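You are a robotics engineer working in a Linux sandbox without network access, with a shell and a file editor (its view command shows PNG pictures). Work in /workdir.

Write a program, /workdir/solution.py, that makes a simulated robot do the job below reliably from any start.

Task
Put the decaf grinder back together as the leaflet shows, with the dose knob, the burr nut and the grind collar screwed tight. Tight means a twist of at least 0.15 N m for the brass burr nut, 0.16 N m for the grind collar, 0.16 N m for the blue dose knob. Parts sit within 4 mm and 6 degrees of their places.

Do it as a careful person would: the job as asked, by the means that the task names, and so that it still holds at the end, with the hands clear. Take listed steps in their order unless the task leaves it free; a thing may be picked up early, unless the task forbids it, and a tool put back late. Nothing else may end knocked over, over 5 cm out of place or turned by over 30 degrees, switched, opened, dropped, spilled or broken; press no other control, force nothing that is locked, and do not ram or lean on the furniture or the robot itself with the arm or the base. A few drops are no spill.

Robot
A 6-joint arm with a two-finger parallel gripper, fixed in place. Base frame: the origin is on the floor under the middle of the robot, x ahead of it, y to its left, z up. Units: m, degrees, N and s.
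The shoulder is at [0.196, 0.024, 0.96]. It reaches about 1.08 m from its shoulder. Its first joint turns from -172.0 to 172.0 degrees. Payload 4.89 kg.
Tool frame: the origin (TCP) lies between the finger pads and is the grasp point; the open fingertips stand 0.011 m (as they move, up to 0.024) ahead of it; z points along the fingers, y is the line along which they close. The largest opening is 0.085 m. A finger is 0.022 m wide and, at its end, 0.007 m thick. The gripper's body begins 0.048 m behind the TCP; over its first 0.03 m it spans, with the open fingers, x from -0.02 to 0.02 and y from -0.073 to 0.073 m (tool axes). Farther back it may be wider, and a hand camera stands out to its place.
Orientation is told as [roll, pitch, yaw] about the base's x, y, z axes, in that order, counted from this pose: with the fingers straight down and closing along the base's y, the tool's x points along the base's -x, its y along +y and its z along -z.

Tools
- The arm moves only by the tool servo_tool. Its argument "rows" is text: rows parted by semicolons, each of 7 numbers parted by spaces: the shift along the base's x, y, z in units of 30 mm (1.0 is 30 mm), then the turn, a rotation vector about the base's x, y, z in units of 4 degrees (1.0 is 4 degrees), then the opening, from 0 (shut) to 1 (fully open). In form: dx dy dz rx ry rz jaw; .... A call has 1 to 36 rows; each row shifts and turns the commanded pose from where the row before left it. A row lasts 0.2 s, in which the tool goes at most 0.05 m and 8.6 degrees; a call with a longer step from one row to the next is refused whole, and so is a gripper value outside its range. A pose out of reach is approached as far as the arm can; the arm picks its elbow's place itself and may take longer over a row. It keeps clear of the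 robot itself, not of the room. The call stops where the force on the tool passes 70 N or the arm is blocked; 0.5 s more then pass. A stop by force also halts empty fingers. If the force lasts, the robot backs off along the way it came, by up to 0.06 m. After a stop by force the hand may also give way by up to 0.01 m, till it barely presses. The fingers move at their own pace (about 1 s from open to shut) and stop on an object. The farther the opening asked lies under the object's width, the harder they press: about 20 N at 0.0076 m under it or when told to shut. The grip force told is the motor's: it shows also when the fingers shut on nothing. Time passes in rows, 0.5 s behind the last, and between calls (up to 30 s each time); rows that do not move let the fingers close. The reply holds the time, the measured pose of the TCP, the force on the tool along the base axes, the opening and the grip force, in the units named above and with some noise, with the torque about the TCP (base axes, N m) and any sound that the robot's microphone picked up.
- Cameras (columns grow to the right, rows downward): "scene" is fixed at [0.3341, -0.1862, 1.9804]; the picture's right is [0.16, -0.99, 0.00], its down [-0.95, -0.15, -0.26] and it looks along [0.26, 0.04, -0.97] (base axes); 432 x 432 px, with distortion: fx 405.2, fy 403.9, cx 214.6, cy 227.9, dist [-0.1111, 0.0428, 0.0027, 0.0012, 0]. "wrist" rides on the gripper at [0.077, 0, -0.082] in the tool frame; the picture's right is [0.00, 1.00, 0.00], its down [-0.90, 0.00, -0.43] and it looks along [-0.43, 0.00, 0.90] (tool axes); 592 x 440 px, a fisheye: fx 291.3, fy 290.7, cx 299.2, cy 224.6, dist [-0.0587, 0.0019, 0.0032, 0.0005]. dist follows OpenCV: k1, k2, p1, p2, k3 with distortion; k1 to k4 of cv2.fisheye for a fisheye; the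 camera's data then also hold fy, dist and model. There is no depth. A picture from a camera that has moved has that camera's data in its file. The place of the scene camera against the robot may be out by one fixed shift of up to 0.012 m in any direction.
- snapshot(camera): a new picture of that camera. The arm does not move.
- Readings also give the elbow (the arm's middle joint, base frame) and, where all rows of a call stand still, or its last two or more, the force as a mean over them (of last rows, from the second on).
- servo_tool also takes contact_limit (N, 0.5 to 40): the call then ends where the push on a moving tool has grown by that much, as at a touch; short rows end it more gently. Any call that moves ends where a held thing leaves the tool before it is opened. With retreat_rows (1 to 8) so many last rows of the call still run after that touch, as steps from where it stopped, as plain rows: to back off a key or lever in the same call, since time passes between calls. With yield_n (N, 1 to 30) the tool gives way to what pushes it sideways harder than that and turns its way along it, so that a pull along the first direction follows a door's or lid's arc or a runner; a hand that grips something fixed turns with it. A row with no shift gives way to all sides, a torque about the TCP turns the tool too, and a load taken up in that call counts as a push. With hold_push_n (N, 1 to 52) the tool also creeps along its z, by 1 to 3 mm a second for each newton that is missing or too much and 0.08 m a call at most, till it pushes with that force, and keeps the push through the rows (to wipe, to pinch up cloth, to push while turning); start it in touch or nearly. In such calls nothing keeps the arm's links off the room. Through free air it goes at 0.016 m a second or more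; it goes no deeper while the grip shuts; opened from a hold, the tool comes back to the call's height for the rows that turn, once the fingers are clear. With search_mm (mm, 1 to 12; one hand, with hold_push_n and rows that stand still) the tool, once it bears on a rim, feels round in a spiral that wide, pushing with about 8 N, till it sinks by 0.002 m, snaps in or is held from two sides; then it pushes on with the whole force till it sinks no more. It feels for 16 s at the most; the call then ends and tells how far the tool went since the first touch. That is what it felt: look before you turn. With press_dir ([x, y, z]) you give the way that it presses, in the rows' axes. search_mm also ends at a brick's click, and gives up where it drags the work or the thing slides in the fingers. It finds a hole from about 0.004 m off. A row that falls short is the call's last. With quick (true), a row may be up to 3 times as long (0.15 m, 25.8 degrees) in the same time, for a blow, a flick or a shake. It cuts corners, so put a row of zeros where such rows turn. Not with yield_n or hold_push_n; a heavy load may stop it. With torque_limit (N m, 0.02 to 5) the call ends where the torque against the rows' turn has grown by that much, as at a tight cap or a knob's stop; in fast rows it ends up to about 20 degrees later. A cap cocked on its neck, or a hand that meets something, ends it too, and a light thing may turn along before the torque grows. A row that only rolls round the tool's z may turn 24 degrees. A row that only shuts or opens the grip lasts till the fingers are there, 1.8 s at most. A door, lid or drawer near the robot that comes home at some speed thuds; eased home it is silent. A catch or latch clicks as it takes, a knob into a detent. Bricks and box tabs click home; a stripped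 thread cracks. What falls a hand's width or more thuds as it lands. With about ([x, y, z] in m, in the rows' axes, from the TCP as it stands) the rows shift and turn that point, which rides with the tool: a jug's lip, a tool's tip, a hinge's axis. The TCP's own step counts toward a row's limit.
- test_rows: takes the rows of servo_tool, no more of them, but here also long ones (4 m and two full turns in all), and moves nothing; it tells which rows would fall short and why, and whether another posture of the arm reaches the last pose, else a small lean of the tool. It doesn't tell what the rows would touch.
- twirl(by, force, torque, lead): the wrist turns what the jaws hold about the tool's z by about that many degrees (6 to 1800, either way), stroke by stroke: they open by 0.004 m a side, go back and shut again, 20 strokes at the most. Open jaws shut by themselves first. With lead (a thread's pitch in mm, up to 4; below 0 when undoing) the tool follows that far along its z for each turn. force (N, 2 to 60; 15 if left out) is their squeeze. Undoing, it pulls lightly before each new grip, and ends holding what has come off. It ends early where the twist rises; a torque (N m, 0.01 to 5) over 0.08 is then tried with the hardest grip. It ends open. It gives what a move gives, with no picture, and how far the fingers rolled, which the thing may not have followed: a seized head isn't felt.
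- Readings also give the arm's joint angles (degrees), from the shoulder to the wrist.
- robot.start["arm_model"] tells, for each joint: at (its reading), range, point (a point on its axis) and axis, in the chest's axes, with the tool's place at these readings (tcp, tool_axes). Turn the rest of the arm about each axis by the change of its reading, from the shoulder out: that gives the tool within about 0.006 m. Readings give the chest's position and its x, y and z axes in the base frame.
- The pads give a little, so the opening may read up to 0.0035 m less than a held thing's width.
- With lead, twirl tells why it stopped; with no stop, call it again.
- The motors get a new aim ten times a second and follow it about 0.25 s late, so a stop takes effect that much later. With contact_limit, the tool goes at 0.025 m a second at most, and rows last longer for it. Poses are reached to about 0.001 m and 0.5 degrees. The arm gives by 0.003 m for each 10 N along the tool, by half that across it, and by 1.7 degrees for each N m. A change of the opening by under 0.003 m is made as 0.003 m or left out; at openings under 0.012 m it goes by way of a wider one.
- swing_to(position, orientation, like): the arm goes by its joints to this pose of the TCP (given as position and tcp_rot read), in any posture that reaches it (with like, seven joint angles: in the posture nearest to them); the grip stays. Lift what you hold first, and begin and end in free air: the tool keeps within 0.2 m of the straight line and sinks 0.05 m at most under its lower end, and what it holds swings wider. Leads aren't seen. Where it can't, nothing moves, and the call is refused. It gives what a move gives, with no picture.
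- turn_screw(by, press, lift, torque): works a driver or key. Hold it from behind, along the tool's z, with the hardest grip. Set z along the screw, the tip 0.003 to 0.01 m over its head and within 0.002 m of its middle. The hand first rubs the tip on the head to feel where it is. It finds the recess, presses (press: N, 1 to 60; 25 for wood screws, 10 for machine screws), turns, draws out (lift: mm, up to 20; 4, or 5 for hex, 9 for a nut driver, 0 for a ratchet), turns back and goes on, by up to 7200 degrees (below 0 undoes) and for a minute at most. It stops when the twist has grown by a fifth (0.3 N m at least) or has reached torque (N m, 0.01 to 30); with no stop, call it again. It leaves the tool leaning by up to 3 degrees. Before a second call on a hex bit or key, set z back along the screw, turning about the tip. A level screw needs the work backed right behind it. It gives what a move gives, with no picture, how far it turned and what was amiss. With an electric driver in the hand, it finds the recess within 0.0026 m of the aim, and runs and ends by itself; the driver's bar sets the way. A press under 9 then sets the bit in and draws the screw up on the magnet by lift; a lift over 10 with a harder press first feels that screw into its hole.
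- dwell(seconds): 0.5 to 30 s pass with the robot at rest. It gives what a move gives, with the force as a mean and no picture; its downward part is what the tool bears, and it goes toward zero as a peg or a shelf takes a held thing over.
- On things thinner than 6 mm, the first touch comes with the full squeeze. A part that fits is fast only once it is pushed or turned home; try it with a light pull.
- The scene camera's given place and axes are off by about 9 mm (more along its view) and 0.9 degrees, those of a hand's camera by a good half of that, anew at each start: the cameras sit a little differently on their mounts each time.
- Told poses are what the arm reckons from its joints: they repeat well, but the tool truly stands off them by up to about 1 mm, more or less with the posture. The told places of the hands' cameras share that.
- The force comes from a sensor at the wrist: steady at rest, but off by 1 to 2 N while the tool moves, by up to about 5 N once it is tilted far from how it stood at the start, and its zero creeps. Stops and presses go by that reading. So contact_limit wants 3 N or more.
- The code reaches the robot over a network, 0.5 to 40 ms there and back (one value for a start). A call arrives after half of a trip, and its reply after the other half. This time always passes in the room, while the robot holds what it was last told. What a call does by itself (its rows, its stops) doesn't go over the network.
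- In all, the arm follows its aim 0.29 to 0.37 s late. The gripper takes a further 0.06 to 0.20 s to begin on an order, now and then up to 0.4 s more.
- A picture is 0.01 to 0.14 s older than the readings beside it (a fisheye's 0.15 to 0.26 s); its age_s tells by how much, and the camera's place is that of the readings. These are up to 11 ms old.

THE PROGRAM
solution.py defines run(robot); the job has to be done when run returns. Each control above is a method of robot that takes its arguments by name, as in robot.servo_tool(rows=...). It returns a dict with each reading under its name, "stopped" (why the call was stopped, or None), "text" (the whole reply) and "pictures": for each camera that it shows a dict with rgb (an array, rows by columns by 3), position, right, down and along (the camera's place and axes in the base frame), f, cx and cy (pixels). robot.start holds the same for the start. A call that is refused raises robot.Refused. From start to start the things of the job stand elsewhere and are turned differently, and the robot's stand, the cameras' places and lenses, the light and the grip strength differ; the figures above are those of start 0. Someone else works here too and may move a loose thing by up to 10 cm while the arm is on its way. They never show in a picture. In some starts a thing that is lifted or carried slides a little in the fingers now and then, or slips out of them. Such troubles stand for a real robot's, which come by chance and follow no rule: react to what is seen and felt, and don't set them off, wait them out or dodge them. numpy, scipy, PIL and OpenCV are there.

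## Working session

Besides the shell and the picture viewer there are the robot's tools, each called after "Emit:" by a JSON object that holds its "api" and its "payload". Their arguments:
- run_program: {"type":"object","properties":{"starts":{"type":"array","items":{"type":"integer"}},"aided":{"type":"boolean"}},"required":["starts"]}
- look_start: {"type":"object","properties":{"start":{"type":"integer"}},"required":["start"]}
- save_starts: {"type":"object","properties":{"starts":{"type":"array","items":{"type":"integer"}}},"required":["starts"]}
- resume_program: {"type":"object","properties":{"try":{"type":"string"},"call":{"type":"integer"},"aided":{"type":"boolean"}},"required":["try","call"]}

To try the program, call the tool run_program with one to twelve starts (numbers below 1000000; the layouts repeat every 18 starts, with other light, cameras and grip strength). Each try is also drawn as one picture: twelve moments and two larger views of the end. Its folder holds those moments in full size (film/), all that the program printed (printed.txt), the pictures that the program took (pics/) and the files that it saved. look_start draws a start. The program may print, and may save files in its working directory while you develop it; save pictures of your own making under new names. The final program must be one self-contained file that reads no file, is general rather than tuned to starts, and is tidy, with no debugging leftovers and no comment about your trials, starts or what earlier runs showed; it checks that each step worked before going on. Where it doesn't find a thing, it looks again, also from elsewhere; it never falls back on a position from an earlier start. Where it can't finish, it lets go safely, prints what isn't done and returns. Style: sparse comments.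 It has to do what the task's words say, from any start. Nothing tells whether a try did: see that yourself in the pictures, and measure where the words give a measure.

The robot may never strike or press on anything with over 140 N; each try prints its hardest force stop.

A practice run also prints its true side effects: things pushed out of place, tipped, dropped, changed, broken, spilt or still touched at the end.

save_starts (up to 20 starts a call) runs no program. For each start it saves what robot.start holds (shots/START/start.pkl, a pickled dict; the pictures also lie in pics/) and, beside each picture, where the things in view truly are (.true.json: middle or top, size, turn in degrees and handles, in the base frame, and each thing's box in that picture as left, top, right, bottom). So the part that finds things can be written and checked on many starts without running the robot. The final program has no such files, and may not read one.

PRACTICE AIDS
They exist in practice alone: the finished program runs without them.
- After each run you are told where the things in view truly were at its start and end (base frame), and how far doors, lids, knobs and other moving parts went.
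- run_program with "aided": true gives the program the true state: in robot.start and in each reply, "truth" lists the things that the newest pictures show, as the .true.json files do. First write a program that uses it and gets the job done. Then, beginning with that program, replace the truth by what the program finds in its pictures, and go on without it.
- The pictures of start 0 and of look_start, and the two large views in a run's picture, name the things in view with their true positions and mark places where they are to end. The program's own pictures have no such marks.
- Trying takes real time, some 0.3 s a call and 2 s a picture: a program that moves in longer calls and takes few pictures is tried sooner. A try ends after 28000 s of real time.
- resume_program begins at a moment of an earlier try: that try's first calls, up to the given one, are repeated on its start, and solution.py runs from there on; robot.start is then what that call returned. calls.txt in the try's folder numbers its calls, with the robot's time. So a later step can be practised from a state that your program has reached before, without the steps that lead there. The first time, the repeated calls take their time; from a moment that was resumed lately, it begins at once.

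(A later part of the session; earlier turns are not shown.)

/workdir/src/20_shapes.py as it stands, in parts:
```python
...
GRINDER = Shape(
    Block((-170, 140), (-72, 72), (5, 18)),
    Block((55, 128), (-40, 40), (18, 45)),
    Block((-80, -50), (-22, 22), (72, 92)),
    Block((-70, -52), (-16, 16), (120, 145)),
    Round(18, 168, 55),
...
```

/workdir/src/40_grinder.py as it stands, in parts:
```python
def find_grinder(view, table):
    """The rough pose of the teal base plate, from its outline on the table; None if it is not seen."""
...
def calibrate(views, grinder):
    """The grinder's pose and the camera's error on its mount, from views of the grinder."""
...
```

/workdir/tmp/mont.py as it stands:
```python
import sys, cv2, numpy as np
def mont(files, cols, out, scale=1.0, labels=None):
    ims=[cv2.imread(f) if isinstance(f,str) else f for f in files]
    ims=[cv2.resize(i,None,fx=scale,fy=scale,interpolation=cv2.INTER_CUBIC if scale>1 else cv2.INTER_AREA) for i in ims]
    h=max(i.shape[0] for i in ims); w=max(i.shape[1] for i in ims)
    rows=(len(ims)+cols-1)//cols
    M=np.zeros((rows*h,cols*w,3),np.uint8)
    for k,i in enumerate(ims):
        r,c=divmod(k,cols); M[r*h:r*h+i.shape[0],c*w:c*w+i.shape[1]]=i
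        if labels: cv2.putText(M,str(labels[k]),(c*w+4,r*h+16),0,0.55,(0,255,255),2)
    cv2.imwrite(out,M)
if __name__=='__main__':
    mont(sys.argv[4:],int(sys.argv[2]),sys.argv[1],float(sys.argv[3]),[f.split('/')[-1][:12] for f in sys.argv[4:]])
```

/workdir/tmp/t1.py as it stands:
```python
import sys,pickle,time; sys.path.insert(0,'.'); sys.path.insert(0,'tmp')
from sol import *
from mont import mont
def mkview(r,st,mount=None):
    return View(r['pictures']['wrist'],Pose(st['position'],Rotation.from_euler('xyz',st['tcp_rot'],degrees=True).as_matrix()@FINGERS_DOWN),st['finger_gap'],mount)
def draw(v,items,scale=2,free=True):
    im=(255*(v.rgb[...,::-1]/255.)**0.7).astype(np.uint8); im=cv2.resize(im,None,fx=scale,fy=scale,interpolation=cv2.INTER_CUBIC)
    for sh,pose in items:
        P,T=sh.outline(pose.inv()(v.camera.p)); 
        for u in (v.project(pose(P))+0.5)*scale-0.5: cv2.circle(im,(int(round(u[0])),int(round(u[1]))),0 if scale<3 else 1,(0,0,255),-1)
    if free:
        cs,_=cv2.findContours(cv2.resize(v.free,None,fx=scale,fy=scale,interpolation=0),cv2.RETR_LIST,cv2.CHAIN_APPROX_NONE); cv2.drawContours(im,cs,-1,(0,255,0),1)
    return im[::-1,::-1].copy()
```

View /workdir/start0/pics/000_scene.png

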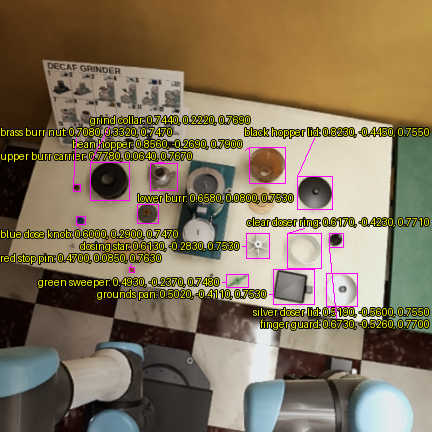

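```bash
cd /workdir; ls pics runs/004_start0 runs/007_start1 runs/007_start1/pics | head -80; cat tmp/meas.py; cat tmp/show.py; python3 -c "
import json
t=json.load(open('shots/0/pics/000_scene.true.json')) if __import__('os').path.exists('shots/0/pics/000_scene.true.json') else None
print(t)
"; ls shots/0 shots/0/pics
```

```text
pics:

runs/004_start0:
calls.txt
film
film.png
log.pkl
pics
printed.txt
solution.py

runs/007_start1:
calls.txt
film
film.png
log.pkl
pics
printed.txt
solution.py

runs/007_start1/pics:
000_scene.json
000_scene.png
000_wrist.json
000_wrist.png
002_wrist.json
002_wrist.png
005_wrist.json
005_wrist.png
007_wrist.json
007_wrist.png
010_wrist.json
010_wrist.png
012_wrist.json
012_wrist.png
015_wrist.json
015_wrist.png
017_wrist.json
017_wrist.png
019_wrist.json
019_wrist.png
022_wrist.json
022_wrist.png
024_wrist.json
024_wrist.png
026_wrist.json
026_wrist.png
029_wrist.json
029_wrist.png
031_wrist.json
031_wrist.png
import sys; sys.path.insert(0,'.'); sys.path.insert(0,'tmp')
from lib0 import *
from mont import mont
from scipy.optimize import least_squares
from scipy.ndimage import map_coordinates
L=pickle.load(open('runs/004_start0/log.pkl','rb'))
cal=np.load('tmp/cal0.npy')
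cams=[Cam(r['pictures']['wrist']) for r in L]
for c in cams:
    c.pos=c.pos+c.R@cal[:3]; c.R=c.R@Rot.from_rotvec(cal[3:6]).as_matrix()
    c.im=cv2.GaussianBlur(np.sqrt(c.rgb.astype(np.float32)/255),(0,0),0.7)
def plane_img(c,O,ex,ey,w,h,res,gamma=0.7):
    X,Y=np.meshgrid(np.arange(-w,w,res),np.arange(h,-h,-res))
    uv=c.project(np.array(O)+X[...,None]*np.array(ex)+Y[...,None]*np.array(ey)).astype(np.float32)
    im=cv2.remap(c.rgb,uv[...,0],uv[...,1],cv2.INTER_CUBIC)[...,::-1]
    return (255*(im/255.)**gamma).astype(np.uint8)
def grid(im,w,h,res,step=0.01,x0=0,y0=0):
    o=im.copy()
    for x in np.arange(np.ceil((x0-w)/step)*step,x0+w,step):
        u=int(round((x-x0+w)/res)); cv2.line(o,(u,0),(u,o.shape[0]),(0,0,255),1); cv2.putText(im,'%d'%round(x*1000),(u+1,im.shape[0]-3),0,0.35,(255,0,0),1)
    for y in np.arange(np.ceil((y0-h)/step)*step,y0+h,step):
        v=int(round((h-(y-y0))/res)); cv2.line(o,(0,v),(o.shape[1],v),(0,0,255),1); cv2.putText(im,'%d'%round(y*1000),(1,v-1),0,0.35,(255,0,0),1)
    return cv2.addWeighted(im,0.75,o,0.25,0)
def edge_hits(c,P,T,n):
    uv=c.project(P); t=c.project(P+T*1e-4)-uv; t/=np.linalg.norm(t,axis=1,keepdims=True); N=np.c_[t[:,1],-t[:,0]]
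    s=np.arange(-n-.5,n+.51,0.25)
    g=0
    pr=0
    for o in(-1,0,1):
        q=(uv+o*t)[:,None]+s[None,:,None]*N[:,None]
        pr=pr+cv2.remap(c.im,q[...,0].astype(np.float32),q[...,1].astype(np.float32),cv2.INTER_CUBIC)
    g=np.linalg.norm(pr[:,4:]-pr[:,:-4],axis=2)/3
    k=g.argmax(1); ok=(k>0)&(k<g.shape[1]-1)&(g.max(1)>0.02)
    return uv+s[2:-2][k][:,None]*N,N,ok
def fit_circle(views,x0,free=(0,1,2,3),ns=(6,4,2.5,1.5),arc=None):
    x=np.array(x0,float); a=np.linspace(0,2*np.pi,90,endpoint=False); E=np.c_[np.cos(a),np.sin(a),0*a]; T=np.c_[-np.sin(a),np.cos(a),0*a]
    for n in ns:
        H=[]
        for v in views:
            h,N,ok=edge_hits(cams[v],x[:3]+x[3]*E,T,n)
            if arc is not None:
                d=unit((cams[v].pos-x[:3])*[1,1,0]); ok&=(E@d*arc[0]>arc[1])
            H.append((h,N,ok))
        def f(y):
            z=x.copy(); z[list(free)]=y
            return np.concatenate([np.sum((cams[v].project(z[:3]+z[3]*E)-h)*N,1)[ok] for v,(h,N,ok) in zip(views,H)])
        s=least_squares(f,x[list(free)],loss='cauchy',f_scale=0.4,x_scale=1e-3); x[list(free)]=s.x
    return np.round(x*1000,2),round(float(np.median(abs(s.fun))),2),len(s.fun)
def side(v,O,w,h,res=0.00025):
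    c=cams[v]; d=unit((np.array(O)-c.pos)*[1,1,0]); ex=np.array([d[1],-d[0],0])
    return grid(plane_img(c,O,ex,[0,0,1],w,h,res),w,h,res,0.01,0,O[2]-0.74)
def top(v,O,w,h,res=0.00025):
    return grid(plane_img(cams[v],O,[1,0,0],[0,1,0],w,h,res),w,h,res,0.01)
import sys; sys.path.insert(0,'.'); sys.path.insert(0,'tmp')
from mont import mont
import pickle, numpy as np
L=pickle.load(open(sys.argv[1]+'/log.pkl','rb'))
pat=sys.argv[2].split(',') if len(sys.argv)>2 else ['']
S=[r for r in L if any(p in r['tag'] for p in pat)]
ims=[(255*(r['pictures']['wrist']['rgb'][::-1,::-1,::-1][20:330,140:450]/255.)**0.75).astype(np.uint8) for r in S]
mont(ims,4,'tmp/a.png',1.4,[r['tag'] for r in S])
{'time_s': 0.0, 'things': [{'name': 'grounds pan', 'centre': [0.502, -0.411, 0.753], 'size': [0.09, 0.114, 0.026], 'yaw': -2.0, 'tilt': 0, 'foot_top_z': [0.74, 0.766], 'box': [273, 269, 314, 304]}, {'name': 'dosing star', 'centre': [0.613, -0.283, 0.753], 'size': [0.076, 0.068, 0.026], 'yaw': -106.0, 'tilt': 0, 'foot_top_z': [0.74, 0.766], 'box': [246, 233, 269, 258]}, {'name': 'green sweeper', 'centre': [0.493, -0.237, 0.748], 'size': [0.072, 0.022, 0.016], 'yaw': 130.0, 'tilt': 0, 'foot_top_z': [0.74, 0.756], 'box': [226, 274, 248, 287]}, {'name': 'clear doser ring', 'centre': [0.617, -0.423, 0.771], 'size': [0.094, 0.094, 0.062], 'yaw': -84.0, 'tilt': 0, 'foot_top_z': [0.74, 0.802], 'box': [287, 233, 321, 268]}, {'name': 'silver doser lid', 'centre': [0.519, -0.56, 0.755], 'size': [0.098, 0.098, 0.03], 'yaw': -52.0, 'tilt': 0, 'foot_top_z': [0.74, 0.769], 'box': [326, 273, 357, 306]}, {'name': 'lower burr', 'centre': [0.658, 0.08, 0.753], 'size': [0.064, 0.064, 0.026], 'yaw': -67.0, 'tilt': 0, 'foot_top_z': [0.74, 0.766], 'box': [137, 204, 158, 223]}, {'name': 'upper burr carrier', 'centre':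 [0.778, 0.064, 0.767], 'size': [0.092, 0.084, 0.054], 'yaw': 78.0, 'tilt': 0, 'foot_top_z': [0.74, 0.794], 'box': [150, 163, 177, 190]}, {'name': 'red stop pin', 'centre': [0.47, 0.085, 0.763], 'size': [0.014, 0.014, 0.046], 'yaw': -45.0, 'tilt': 0, 'foot_top_z': [0.74, 0.786], 'box': [129, 267, 134, 272]}, {'name': 'bean hopper', 'centre': [0.856, -0.269, 0.79], 'size': [0.11, 0.11, 0.1], 'yaw': 113.0, 'tilt': 0, 'foot_top_z': [0.74, 0.84], 'box': [249, 147, 285, 183]}, {'name': 'finger guard', 'centre': [0.673, -0.526, 0.77], 'size': [0.04, 0.04, 0.061], 'yaw': 46.0, 'tilt': 0, 'foot_top_z': [0.74, 0.801], 'box': [329, 233, 343, 247]}, {'name': 'black hopper lid', 'centre': [0.823, -0.445, 0.755], 'size': [0.114, 0.114, 0.03], 'yaw': -113.0, 'tilt': 0, 'foot_top_z': [0.74, 0.769], 'box': [297, 176, 332, 209]}, {'name': 'blue dose knob', 'centre': [0.6, 0.29, 0.747], 'size': [0.025, 0.025, 0.013], 'yaw': -34.0, 'tilt': 0, 'foot_top_z': [0.74, 0.753], 'box': [76, 216, 85, 224]}, {'name': 'brass burr nut', 'centre': [0.708, 0.332, 0.747], 'size': [0.021, 0.021, 0.013], 'yaw': -49.0, 'tilt': 0, 'foot_top_z': [0.74, 0.753], 'box': [73, 184, 80, 191]}, {'name': 'grind collar', 'centre': [0.744, 0.222, 0.769], 'size': [0.118, 0.118, 0.058], 'yaw': -24.0, 'tilt': 0, 'foot_top_z': [0.74, 0.798], 'box': [90, 162, 129, 200]}]}
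shots/0:
pics
start.pkl

shots/0/pics:
000_scene.json
000_scene.png
000_scene.true.json
000_wrist.json
000_wrist.png
000_wrist.true.json
```

```bash
cd /workdir; cat > tmp/v7.py <<'E'
exec(open('tmp/t1.py').read())
L=pickle.load(open(sys.argv[1]+'/log.pkl','rb'))
S=[r for r in L if r['tag'] in sys.argv[2].split(',')]
ims=[(255*(r['pictures']['wrist']['rgb'][::-1,::-1,::-1]/255.)**0.75).astype(np.uint8) for r in S]
mont(ims,int(sys.argv[3]),'tmp/a.png',float(sys.argv[4]),[r['tag']+str(i) for i,r in enumerate(S)])
E
python3 tmp/v7.py runs/007_start6 survey 3 1; cp tmp/a.png tmp/b.png; python3 tmp/v7.py runs/007_start6 cal 2 1.5
```

```text
(no output)
```

View /workdir/tmp/b.png

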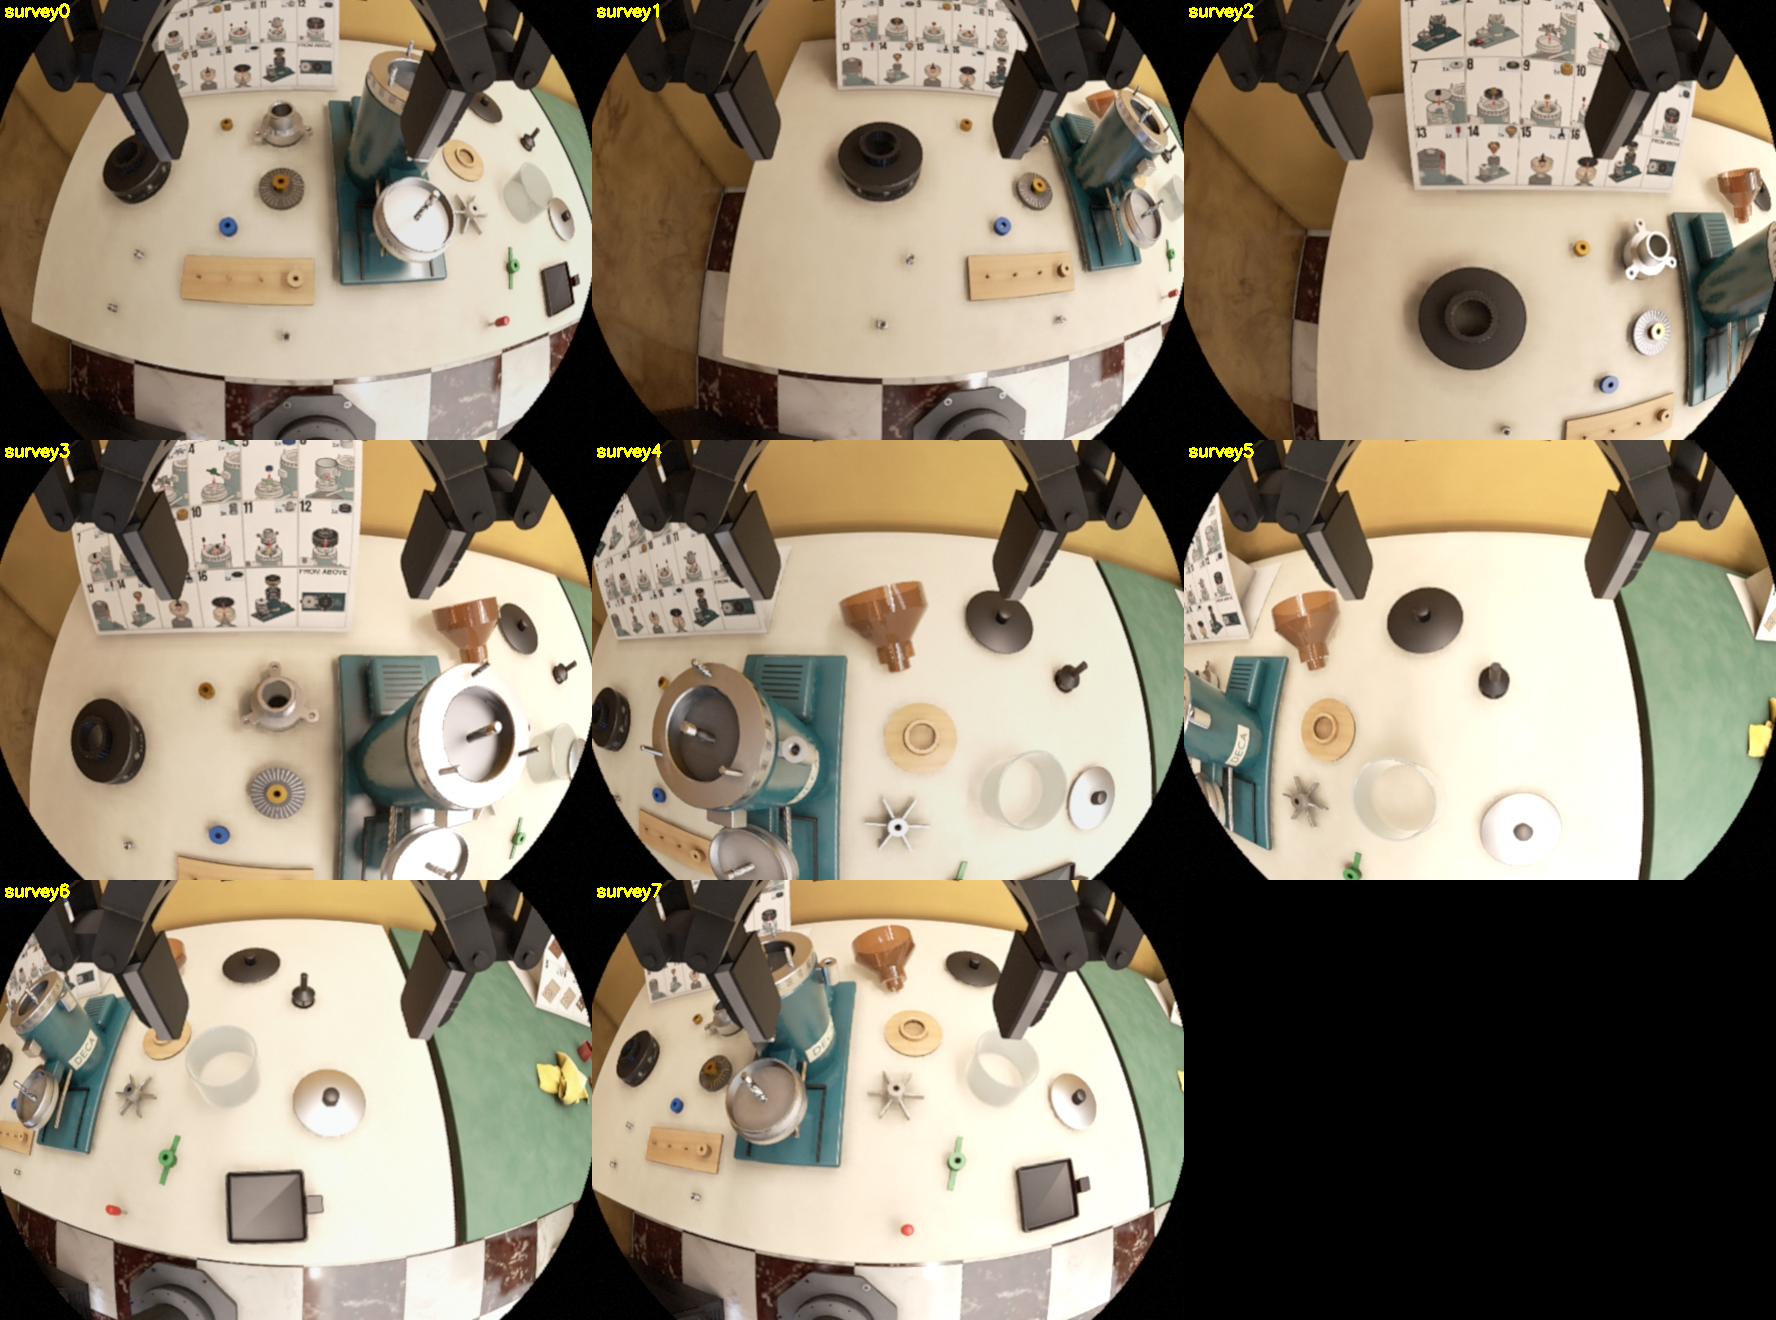

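View /workdir/tmp/a.png

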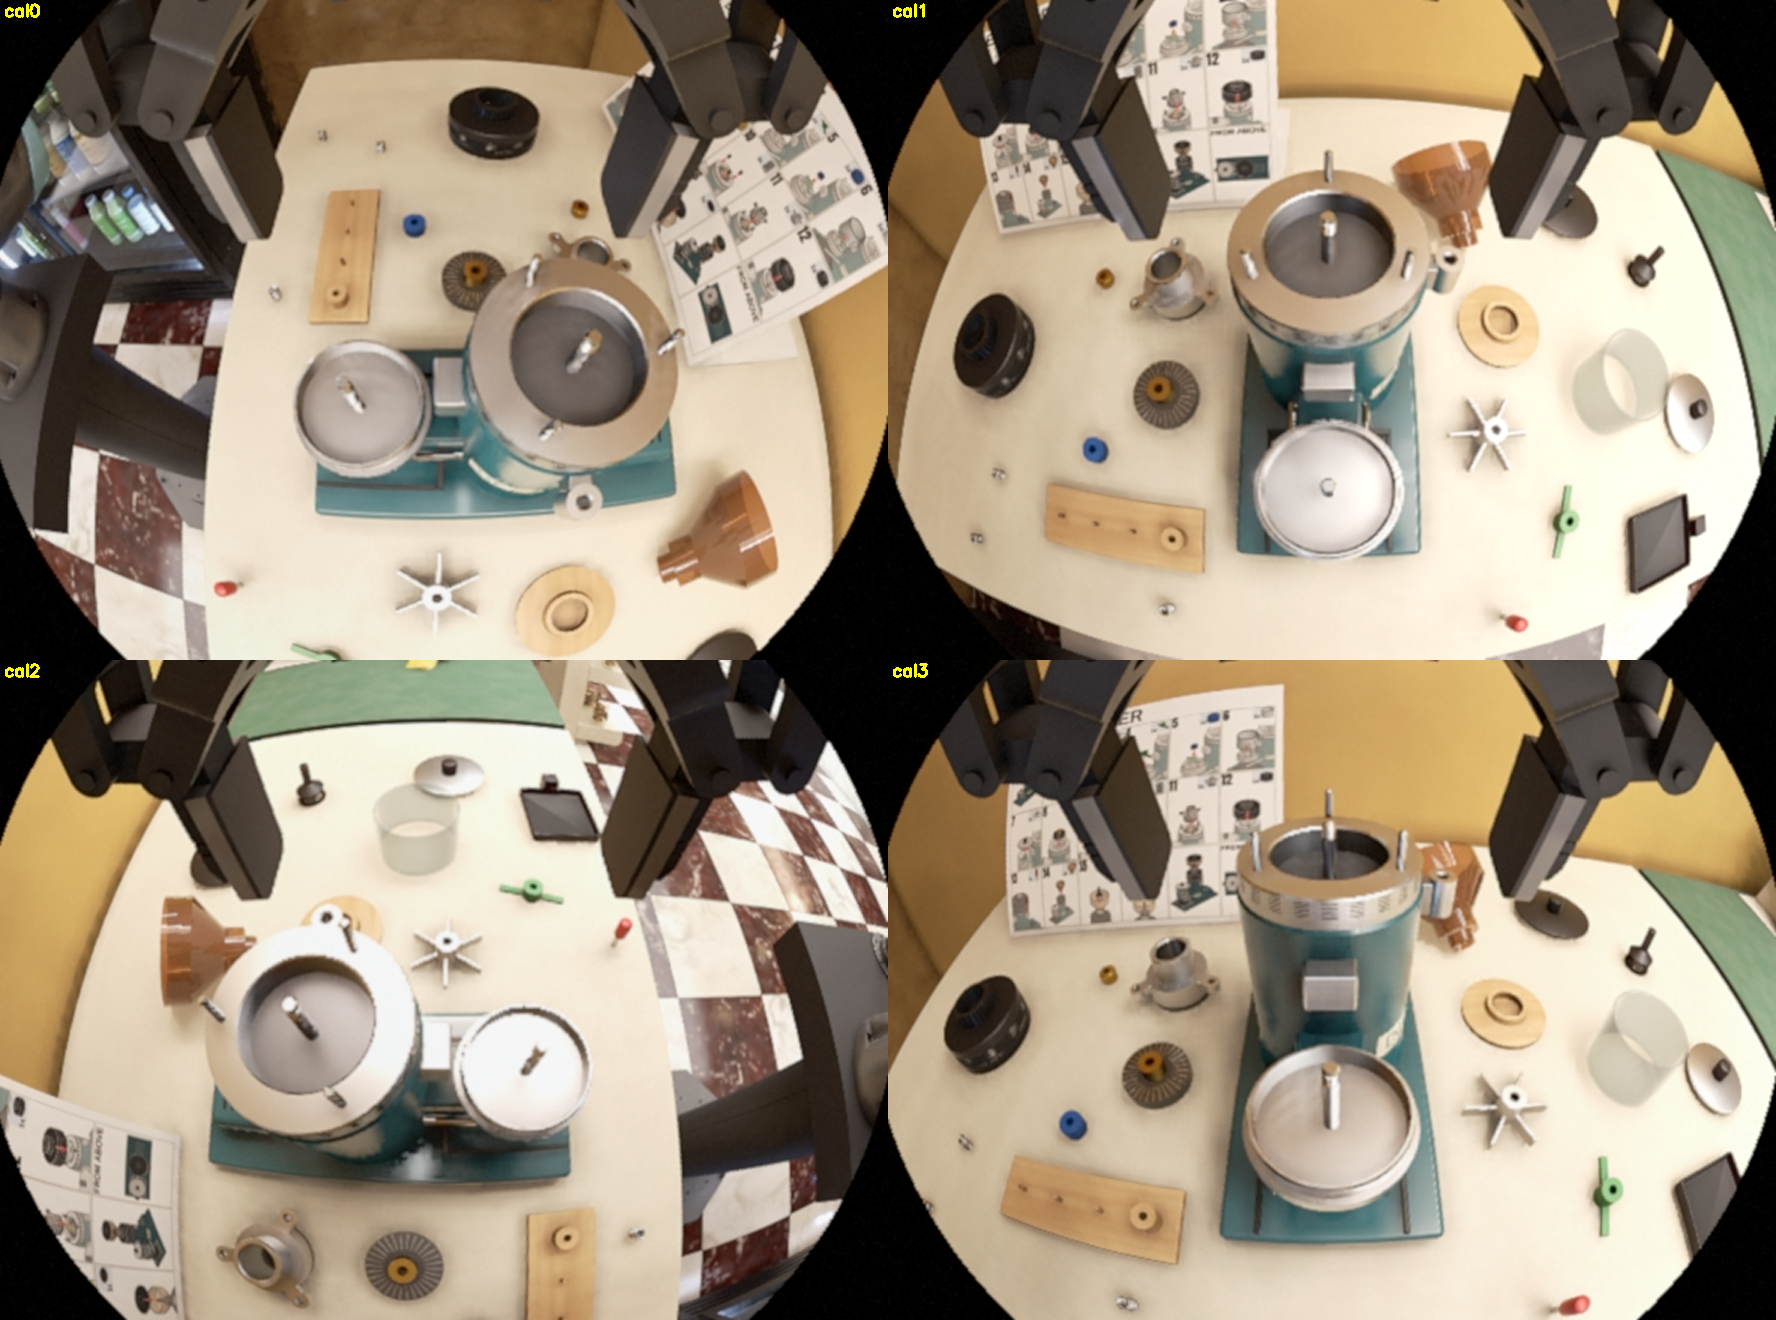

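```bash
cd /workdir; cat > tmp/c1.py <<'E'
exec(open('tmp/t1.py').read())
L=pickle.load(open(sys.argv[1]+'/log.pkl','rb'))
g=find_grinder(mkview(L[0],L[0]['state']),0.74)
V=[mkview(r,r['state']) for r in L if r['tag']=='cal']
t=time.time()
g2,m,share=calibrate(V,g)
print(g.p,g.yaw,g2.p,g2.yaw,m.p*1000,np.degrees(cv2.Rodrigues(m.R)[0].ravel()),share,time.time()-t)
V=[mkview(r,r['state'],m) for r in L if r['tag']=='cal']
ims=[draw(v,[(GRINDER,g2)],3)[250:1250,450:1350] for v in V]
mont(ims,2,'tmp/a.png',1)
E
python3 tmp/c1.py runs/007_start6
```

```text
[ 0.665 -0.05   0.74 ] 0.0 [ 0.66953524 -0.04860466  0.74440362] 0.7686107134046897 [-2.10457008  1.16872729  9.09291111] [-0.77917065  0.88521207 -0.29593091] 0.5307119590507212 1.8624091148376465
```

View /workdir/tmp/a.png

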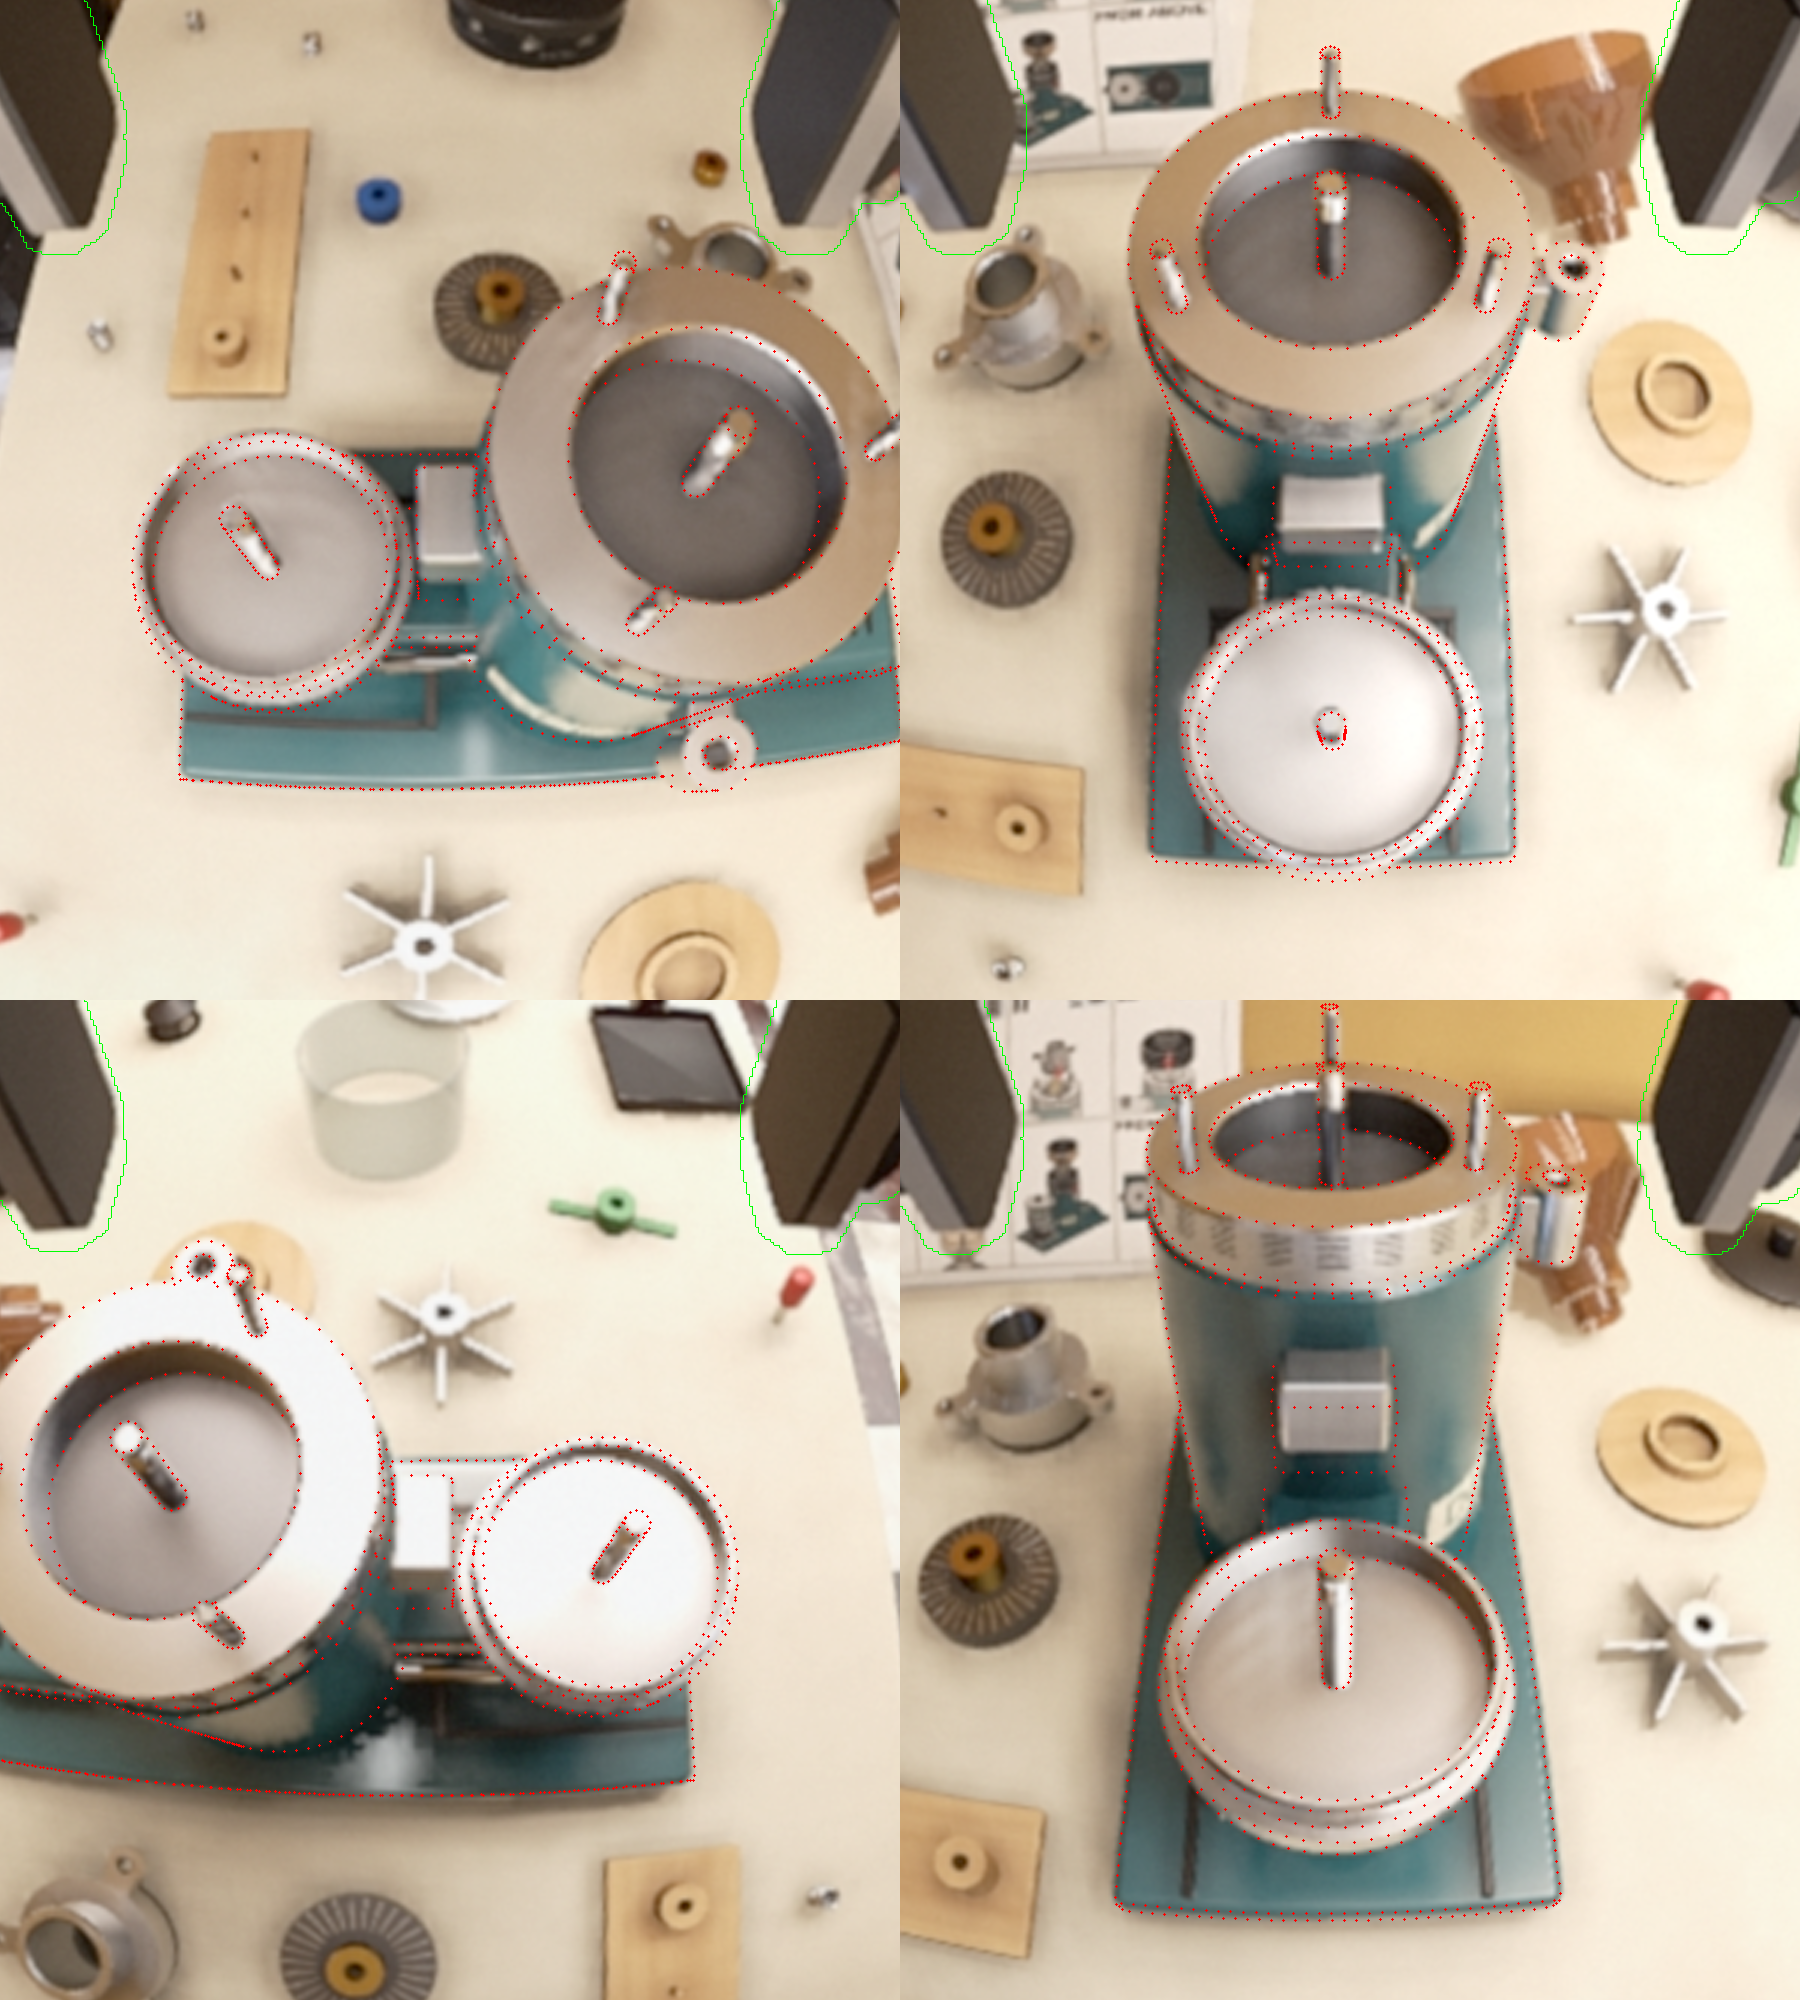

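```bash
cd /workdir; python3 - <<'E'
import pickle,numpy as np
L=pickle.load(open('runs/004_start0/log.pkl','rb'))
print(L[0].keys())
for i,r in enumerate(L):
    s=r.get('state',r)
    print(i,r.get('tag'),np.round(s['position'],3),np.round(s['tcp_rot']),s['finger_gap'])
L=pickle.load(open('runs/006_start0/log.pkl','rb'))
print(L[0].keys())
for i,r in enumerate(L):
    s=r.get('state',r)
    print(i,r.get('tag'),np.round(s['position'],3),np.round(s['tcp_rot']),s['finger_gap'])
for k in range(0,18,3):
    s=pickle.load(open(f'shots/{k}/start.pkl','rb')); print(k,s['position'],s['arm_model']['point'][0],s['pictures']['wrist']['f'],s['pictures']['wrist']['rgb'].shape)
E
```

```text
dict_keys(['stopped', 'text', 'taken', 'truth', 'pictures', 'tag'])Traceback (most recent call last):
  File "<stdin>", line 6, in <module>
KeyError: 'position'
```

```bash
cd /workdir; python3 - <<'E'
import pickle,numpy as np
for f in ('004','006'):
    L=pickle.load(open(f'runs/{f}_start0/log.pkl','rb'))
    print(L[0].keys())
    for i,r in enumerate(L):
        p=r['pictures']['wrist']
        print(i,r.get('tag'),np.round(p['position'],3),np.round(p['along'],2), {k:r[k] for k in r if k in ('state',)} and r['state'].get('finger_gap'))
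for k in range(0,18,3):
    s=pickle.load(open(f'shots/{k}/start.pkl','rb')); print(k,s['position'],s['arm_model']['point'][0],s['pictures']['wrist']['f'],s['pictures']['wrist']['rgb'].shape)
E
```

```text
dict_keys(['stopped', 'text', 'taken', 'truth', 'pictures', 'tag'])
0 grinder [ 0.561 -0.095  1.14 ] [ 0.43  0.   -0.9 ] {}
1 grinder [ 0.625 -0.206  1.14 ] [ 0.21  0.37 -0.9 ] {}
2 grinder [ 0.754 -0.206  1.14 ] [-0.21  0.38 -0.9 ] {}
3 grinder [0.626 0.017 1.139] [ 0.21 -0.38 -0.9 ] {}
4 grinder [0.755 0.015 1.14 ] [-0.22 -0.37 -0.9 ] {}
5 tower [ 0.669 -0.093  1.062] [ 0.43  0.   -0.9 ] {}
6 tower [ 0.744 -0.169  1.061] [ 0.    0.43 -0.9 ] {}
7 tower [ 0.747 -0.017  1.061] [-0.   -0.43 -0.9 ] {}
8 tower [ 0.812 -0.056  1.061] [-0.37 -0.21 -0.9 ] {}
9 doser [ 0.52  -0.096  1.   ] [ 0.43  0.   -0.9 ] {}
10 doser [ 0.587 -0.177  1.   ] [ 0.07  0.42 -0.9 ] {}
11 doser [ 0.589 -0.018  1.   ] [ 0.07 -0.42 -0.9 ] {}
12 front [ 0.406 -0.096  0.947] [ 0.82 -0.01 -0.57] {}
13 side [ 0.574 -0.325  0.967] [ 0.3   0.82 -0.49] {}
14 side [0.577 0.13  0.968] [ 0.3  -0.82 -0.49] {}
15 grounds pan [ 0.429 -0.411  0.904] [ 0.43 -0.   -0.9 ] {}
16 grounds pan [ 0.33  -0.411  0.87 ] [ 0.82 -0.   -0.57] {}
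17 dosing star [ 0.541 -0.283  0.904] [ 0.43 -0.   -0.9 ] {}
18 dosing star [ 0.442 -0.283  0.87 ] [ 0.83 -0.   -0.56] {}
19 green sweeper [ 0.423 -0.237  0.893] [ 0.43 -0.01 -0.9 ] {}
20 green sweeper [ 0.328 -0.237  0.862] [ 0.82 -0.01 -0.57] {}
21 clear doser ring [ 0.534 -0.423  0.944] [ 0.43 -0.   -0.9 ] {}
22 clear doser ring [ 0.425 -0.423  0.902] [ 0.83 -0.   -0.56] {}
23 silver doser lid [ 0.445 -0.56   0.908] [ 0.43 -0.   -0.9 ] {}
24 silver doser lid [ 0.346 -0.561  0.874] [ 0.82 -0.   -0.57] {}
25 lower burr [0.585 0.081 0.903] [ 0.43 -0.01 -0.9 ] {}
26 lower burr [0.487 0.08  0.87 ] [ 0.83 -0.   -0.56] {}
27 upper burr carrier [0.696 0.064 0.935] [ 0.43 -0.01 -0.9 ] {}
28 upper burr carrier [0.59  0.065 0.896] [ 0.82 -0.   -0.57] {}
29 red stop pin [0.391 0.085 0.926] [ 0.43 -0.   -0.9 ] {}
30 red stop pin [0.303 0.085 0.896] [ 0.77 -0.   -0.64] {}
31 bean hopper [ 0.781 -0.269  0.993] [ 0.35 -0.   -0.94] {}
32 bean hopper [ 0.658 -0.268  0.945] [ 0.77 -0.   -0.64] {}
33 finger guard [ 0.61  -0.526  0.948] [ 0.35 -0.   -0.94] {}
34 finger guard [ 0.498 -0.525  0.91 ] [ 0.77 -0.   -0.64] {}
35 black hopper lid [ 0.74  -0.451  0.909] [ 0.4  -0.   -0.92] {}
36 black hopper lid [ 0.639 -0.451  0.876] [ 0.8  -0.01 -0.6 ] {}
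37 blue dose knob [0.523 0.282 0.89 ] [ 0.4  -0.   -0.92] {}
38 blue dose knob [0.426 0.283 0.862] [ 0.8  -0.   -0.59] {}
39 brass burr nut [0.631 0.324 0.891] [ 0.4  -0.   -0.92] {}
40 brass burr nut [0.534 0.325 0.861] [ 0.81 -0.   -0.59] {}
41 grind collar [0.653 0.214 0.942] [ 0.4  -0.   -0.92] {}
42 grind collar [0.544 0.214 0.901] [ 0.8 -0.  -0.6] {}
43 lying [0.5   0.077 0.89 ] [ 0.4  -0.01 -0.92] {}
44 lying [0.403 0.077 0.86 ] [ 0.8  -0.   -0.59] {}
45 spring [0.437 0.287 0.894] [ 0.4  -0.   -0.92] {}
46 spring [0.339 0.287 0.864] [ 0.81 -0.   -0.59] {}
dict_keys(['stopped', 'text', 'taken', 'truth', 'pictures', 'tag', 'state'])
0 grounds pan:pre [ 0.496 -0.572  0.865] [ 0.02  0.77 -0.64] 0.0384
1 grounds pan:held [ 0.496 -0.573  0.855] [ 0.02  0.77 -0.64] 0.0221
2 grounds pan:over [ 0.359 -0.098  0.845] [ 0.77 -0.   -0.64] 0.0221
3 grounds pan:done [ 0.344 -0.098  0.872] [ 0.77 -0.   -0.64] 0.0352
4 dosing star:pre [ 0.536 -0.282  0.91 ] [ 0.43 -0.   -0.9 ] 0.0405
5 dosing star:held [ 0.536 -0.282  0.9  ] [ 0.43 -0.   -0.9 ] 0.0212
6 dosing star:over [ 0.524 -0.099  1.015] [ 0.43 -0.   -0.9 ] 0.0212
7 dosing star:done [ 0.521 -0.1    1.013] [ 0.44  0.01 -0.9 ] 0.0336
8 green sweeper:pre [ 0.434 -0.285  0.901] [ 0.33  0.28 -0.9 ] 0.0396
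9 green sweeper:held [ 0.435 -0.285  0.891] [ 0.33  0.28 -0.9 ] 0.0221
10 green sweeper:over [ 0.524 -0.098  1.007] [ 0.43  0.   -0.9 ] 0.0221
11 green sweeper:done [ 0.524 -0.098  1.032] [ 0.43  0.   -0.9 ] 0.034
12 blue dose knob:pre [0.524 0.291 0.898] [ 0.43  0.   -0.9 ] 0.0432
13 blue dose knob:held [0.524 0.29  0.888] [ 0.43  0.   -0.9 ] 0.0248
14 blue dose knob:over [ 0.524 -0.099  1.006] [ 0.43  0.   -0.9 ] 0.0248
15 blue dose knob:done [ 0.678 -0.102  1.045] [-0.44  0.01 -0.9 ] 0.038
0 [0.2659, -0.3929, 1.2149] [0.06, 0.0, 0.0] 291.3 (440, 592, 3)
3 [0.5597, -0.0302, 1.2092] [0.06, 0.0, 0.0] 291.3 (440, 592, 3)
6 [0.5666, 0.0046, 1.1679] [0.06, 0.0, 0.0] 291.3 (440, 592, 3)
9 [0.4703, -0.3049, 1.1723] [0.06, 0.0, 0.0] 291.3 (440, 592, 3)
12 [0.5566, -0.066, 1.2137] [0.06, 0.0, 0.0] 291.3 (440, 592, 3)
15 [0.4264, -0.3563, 1.1812] [0.06, 0.0, 0.0] 291.3 (440, 592, 3)
```

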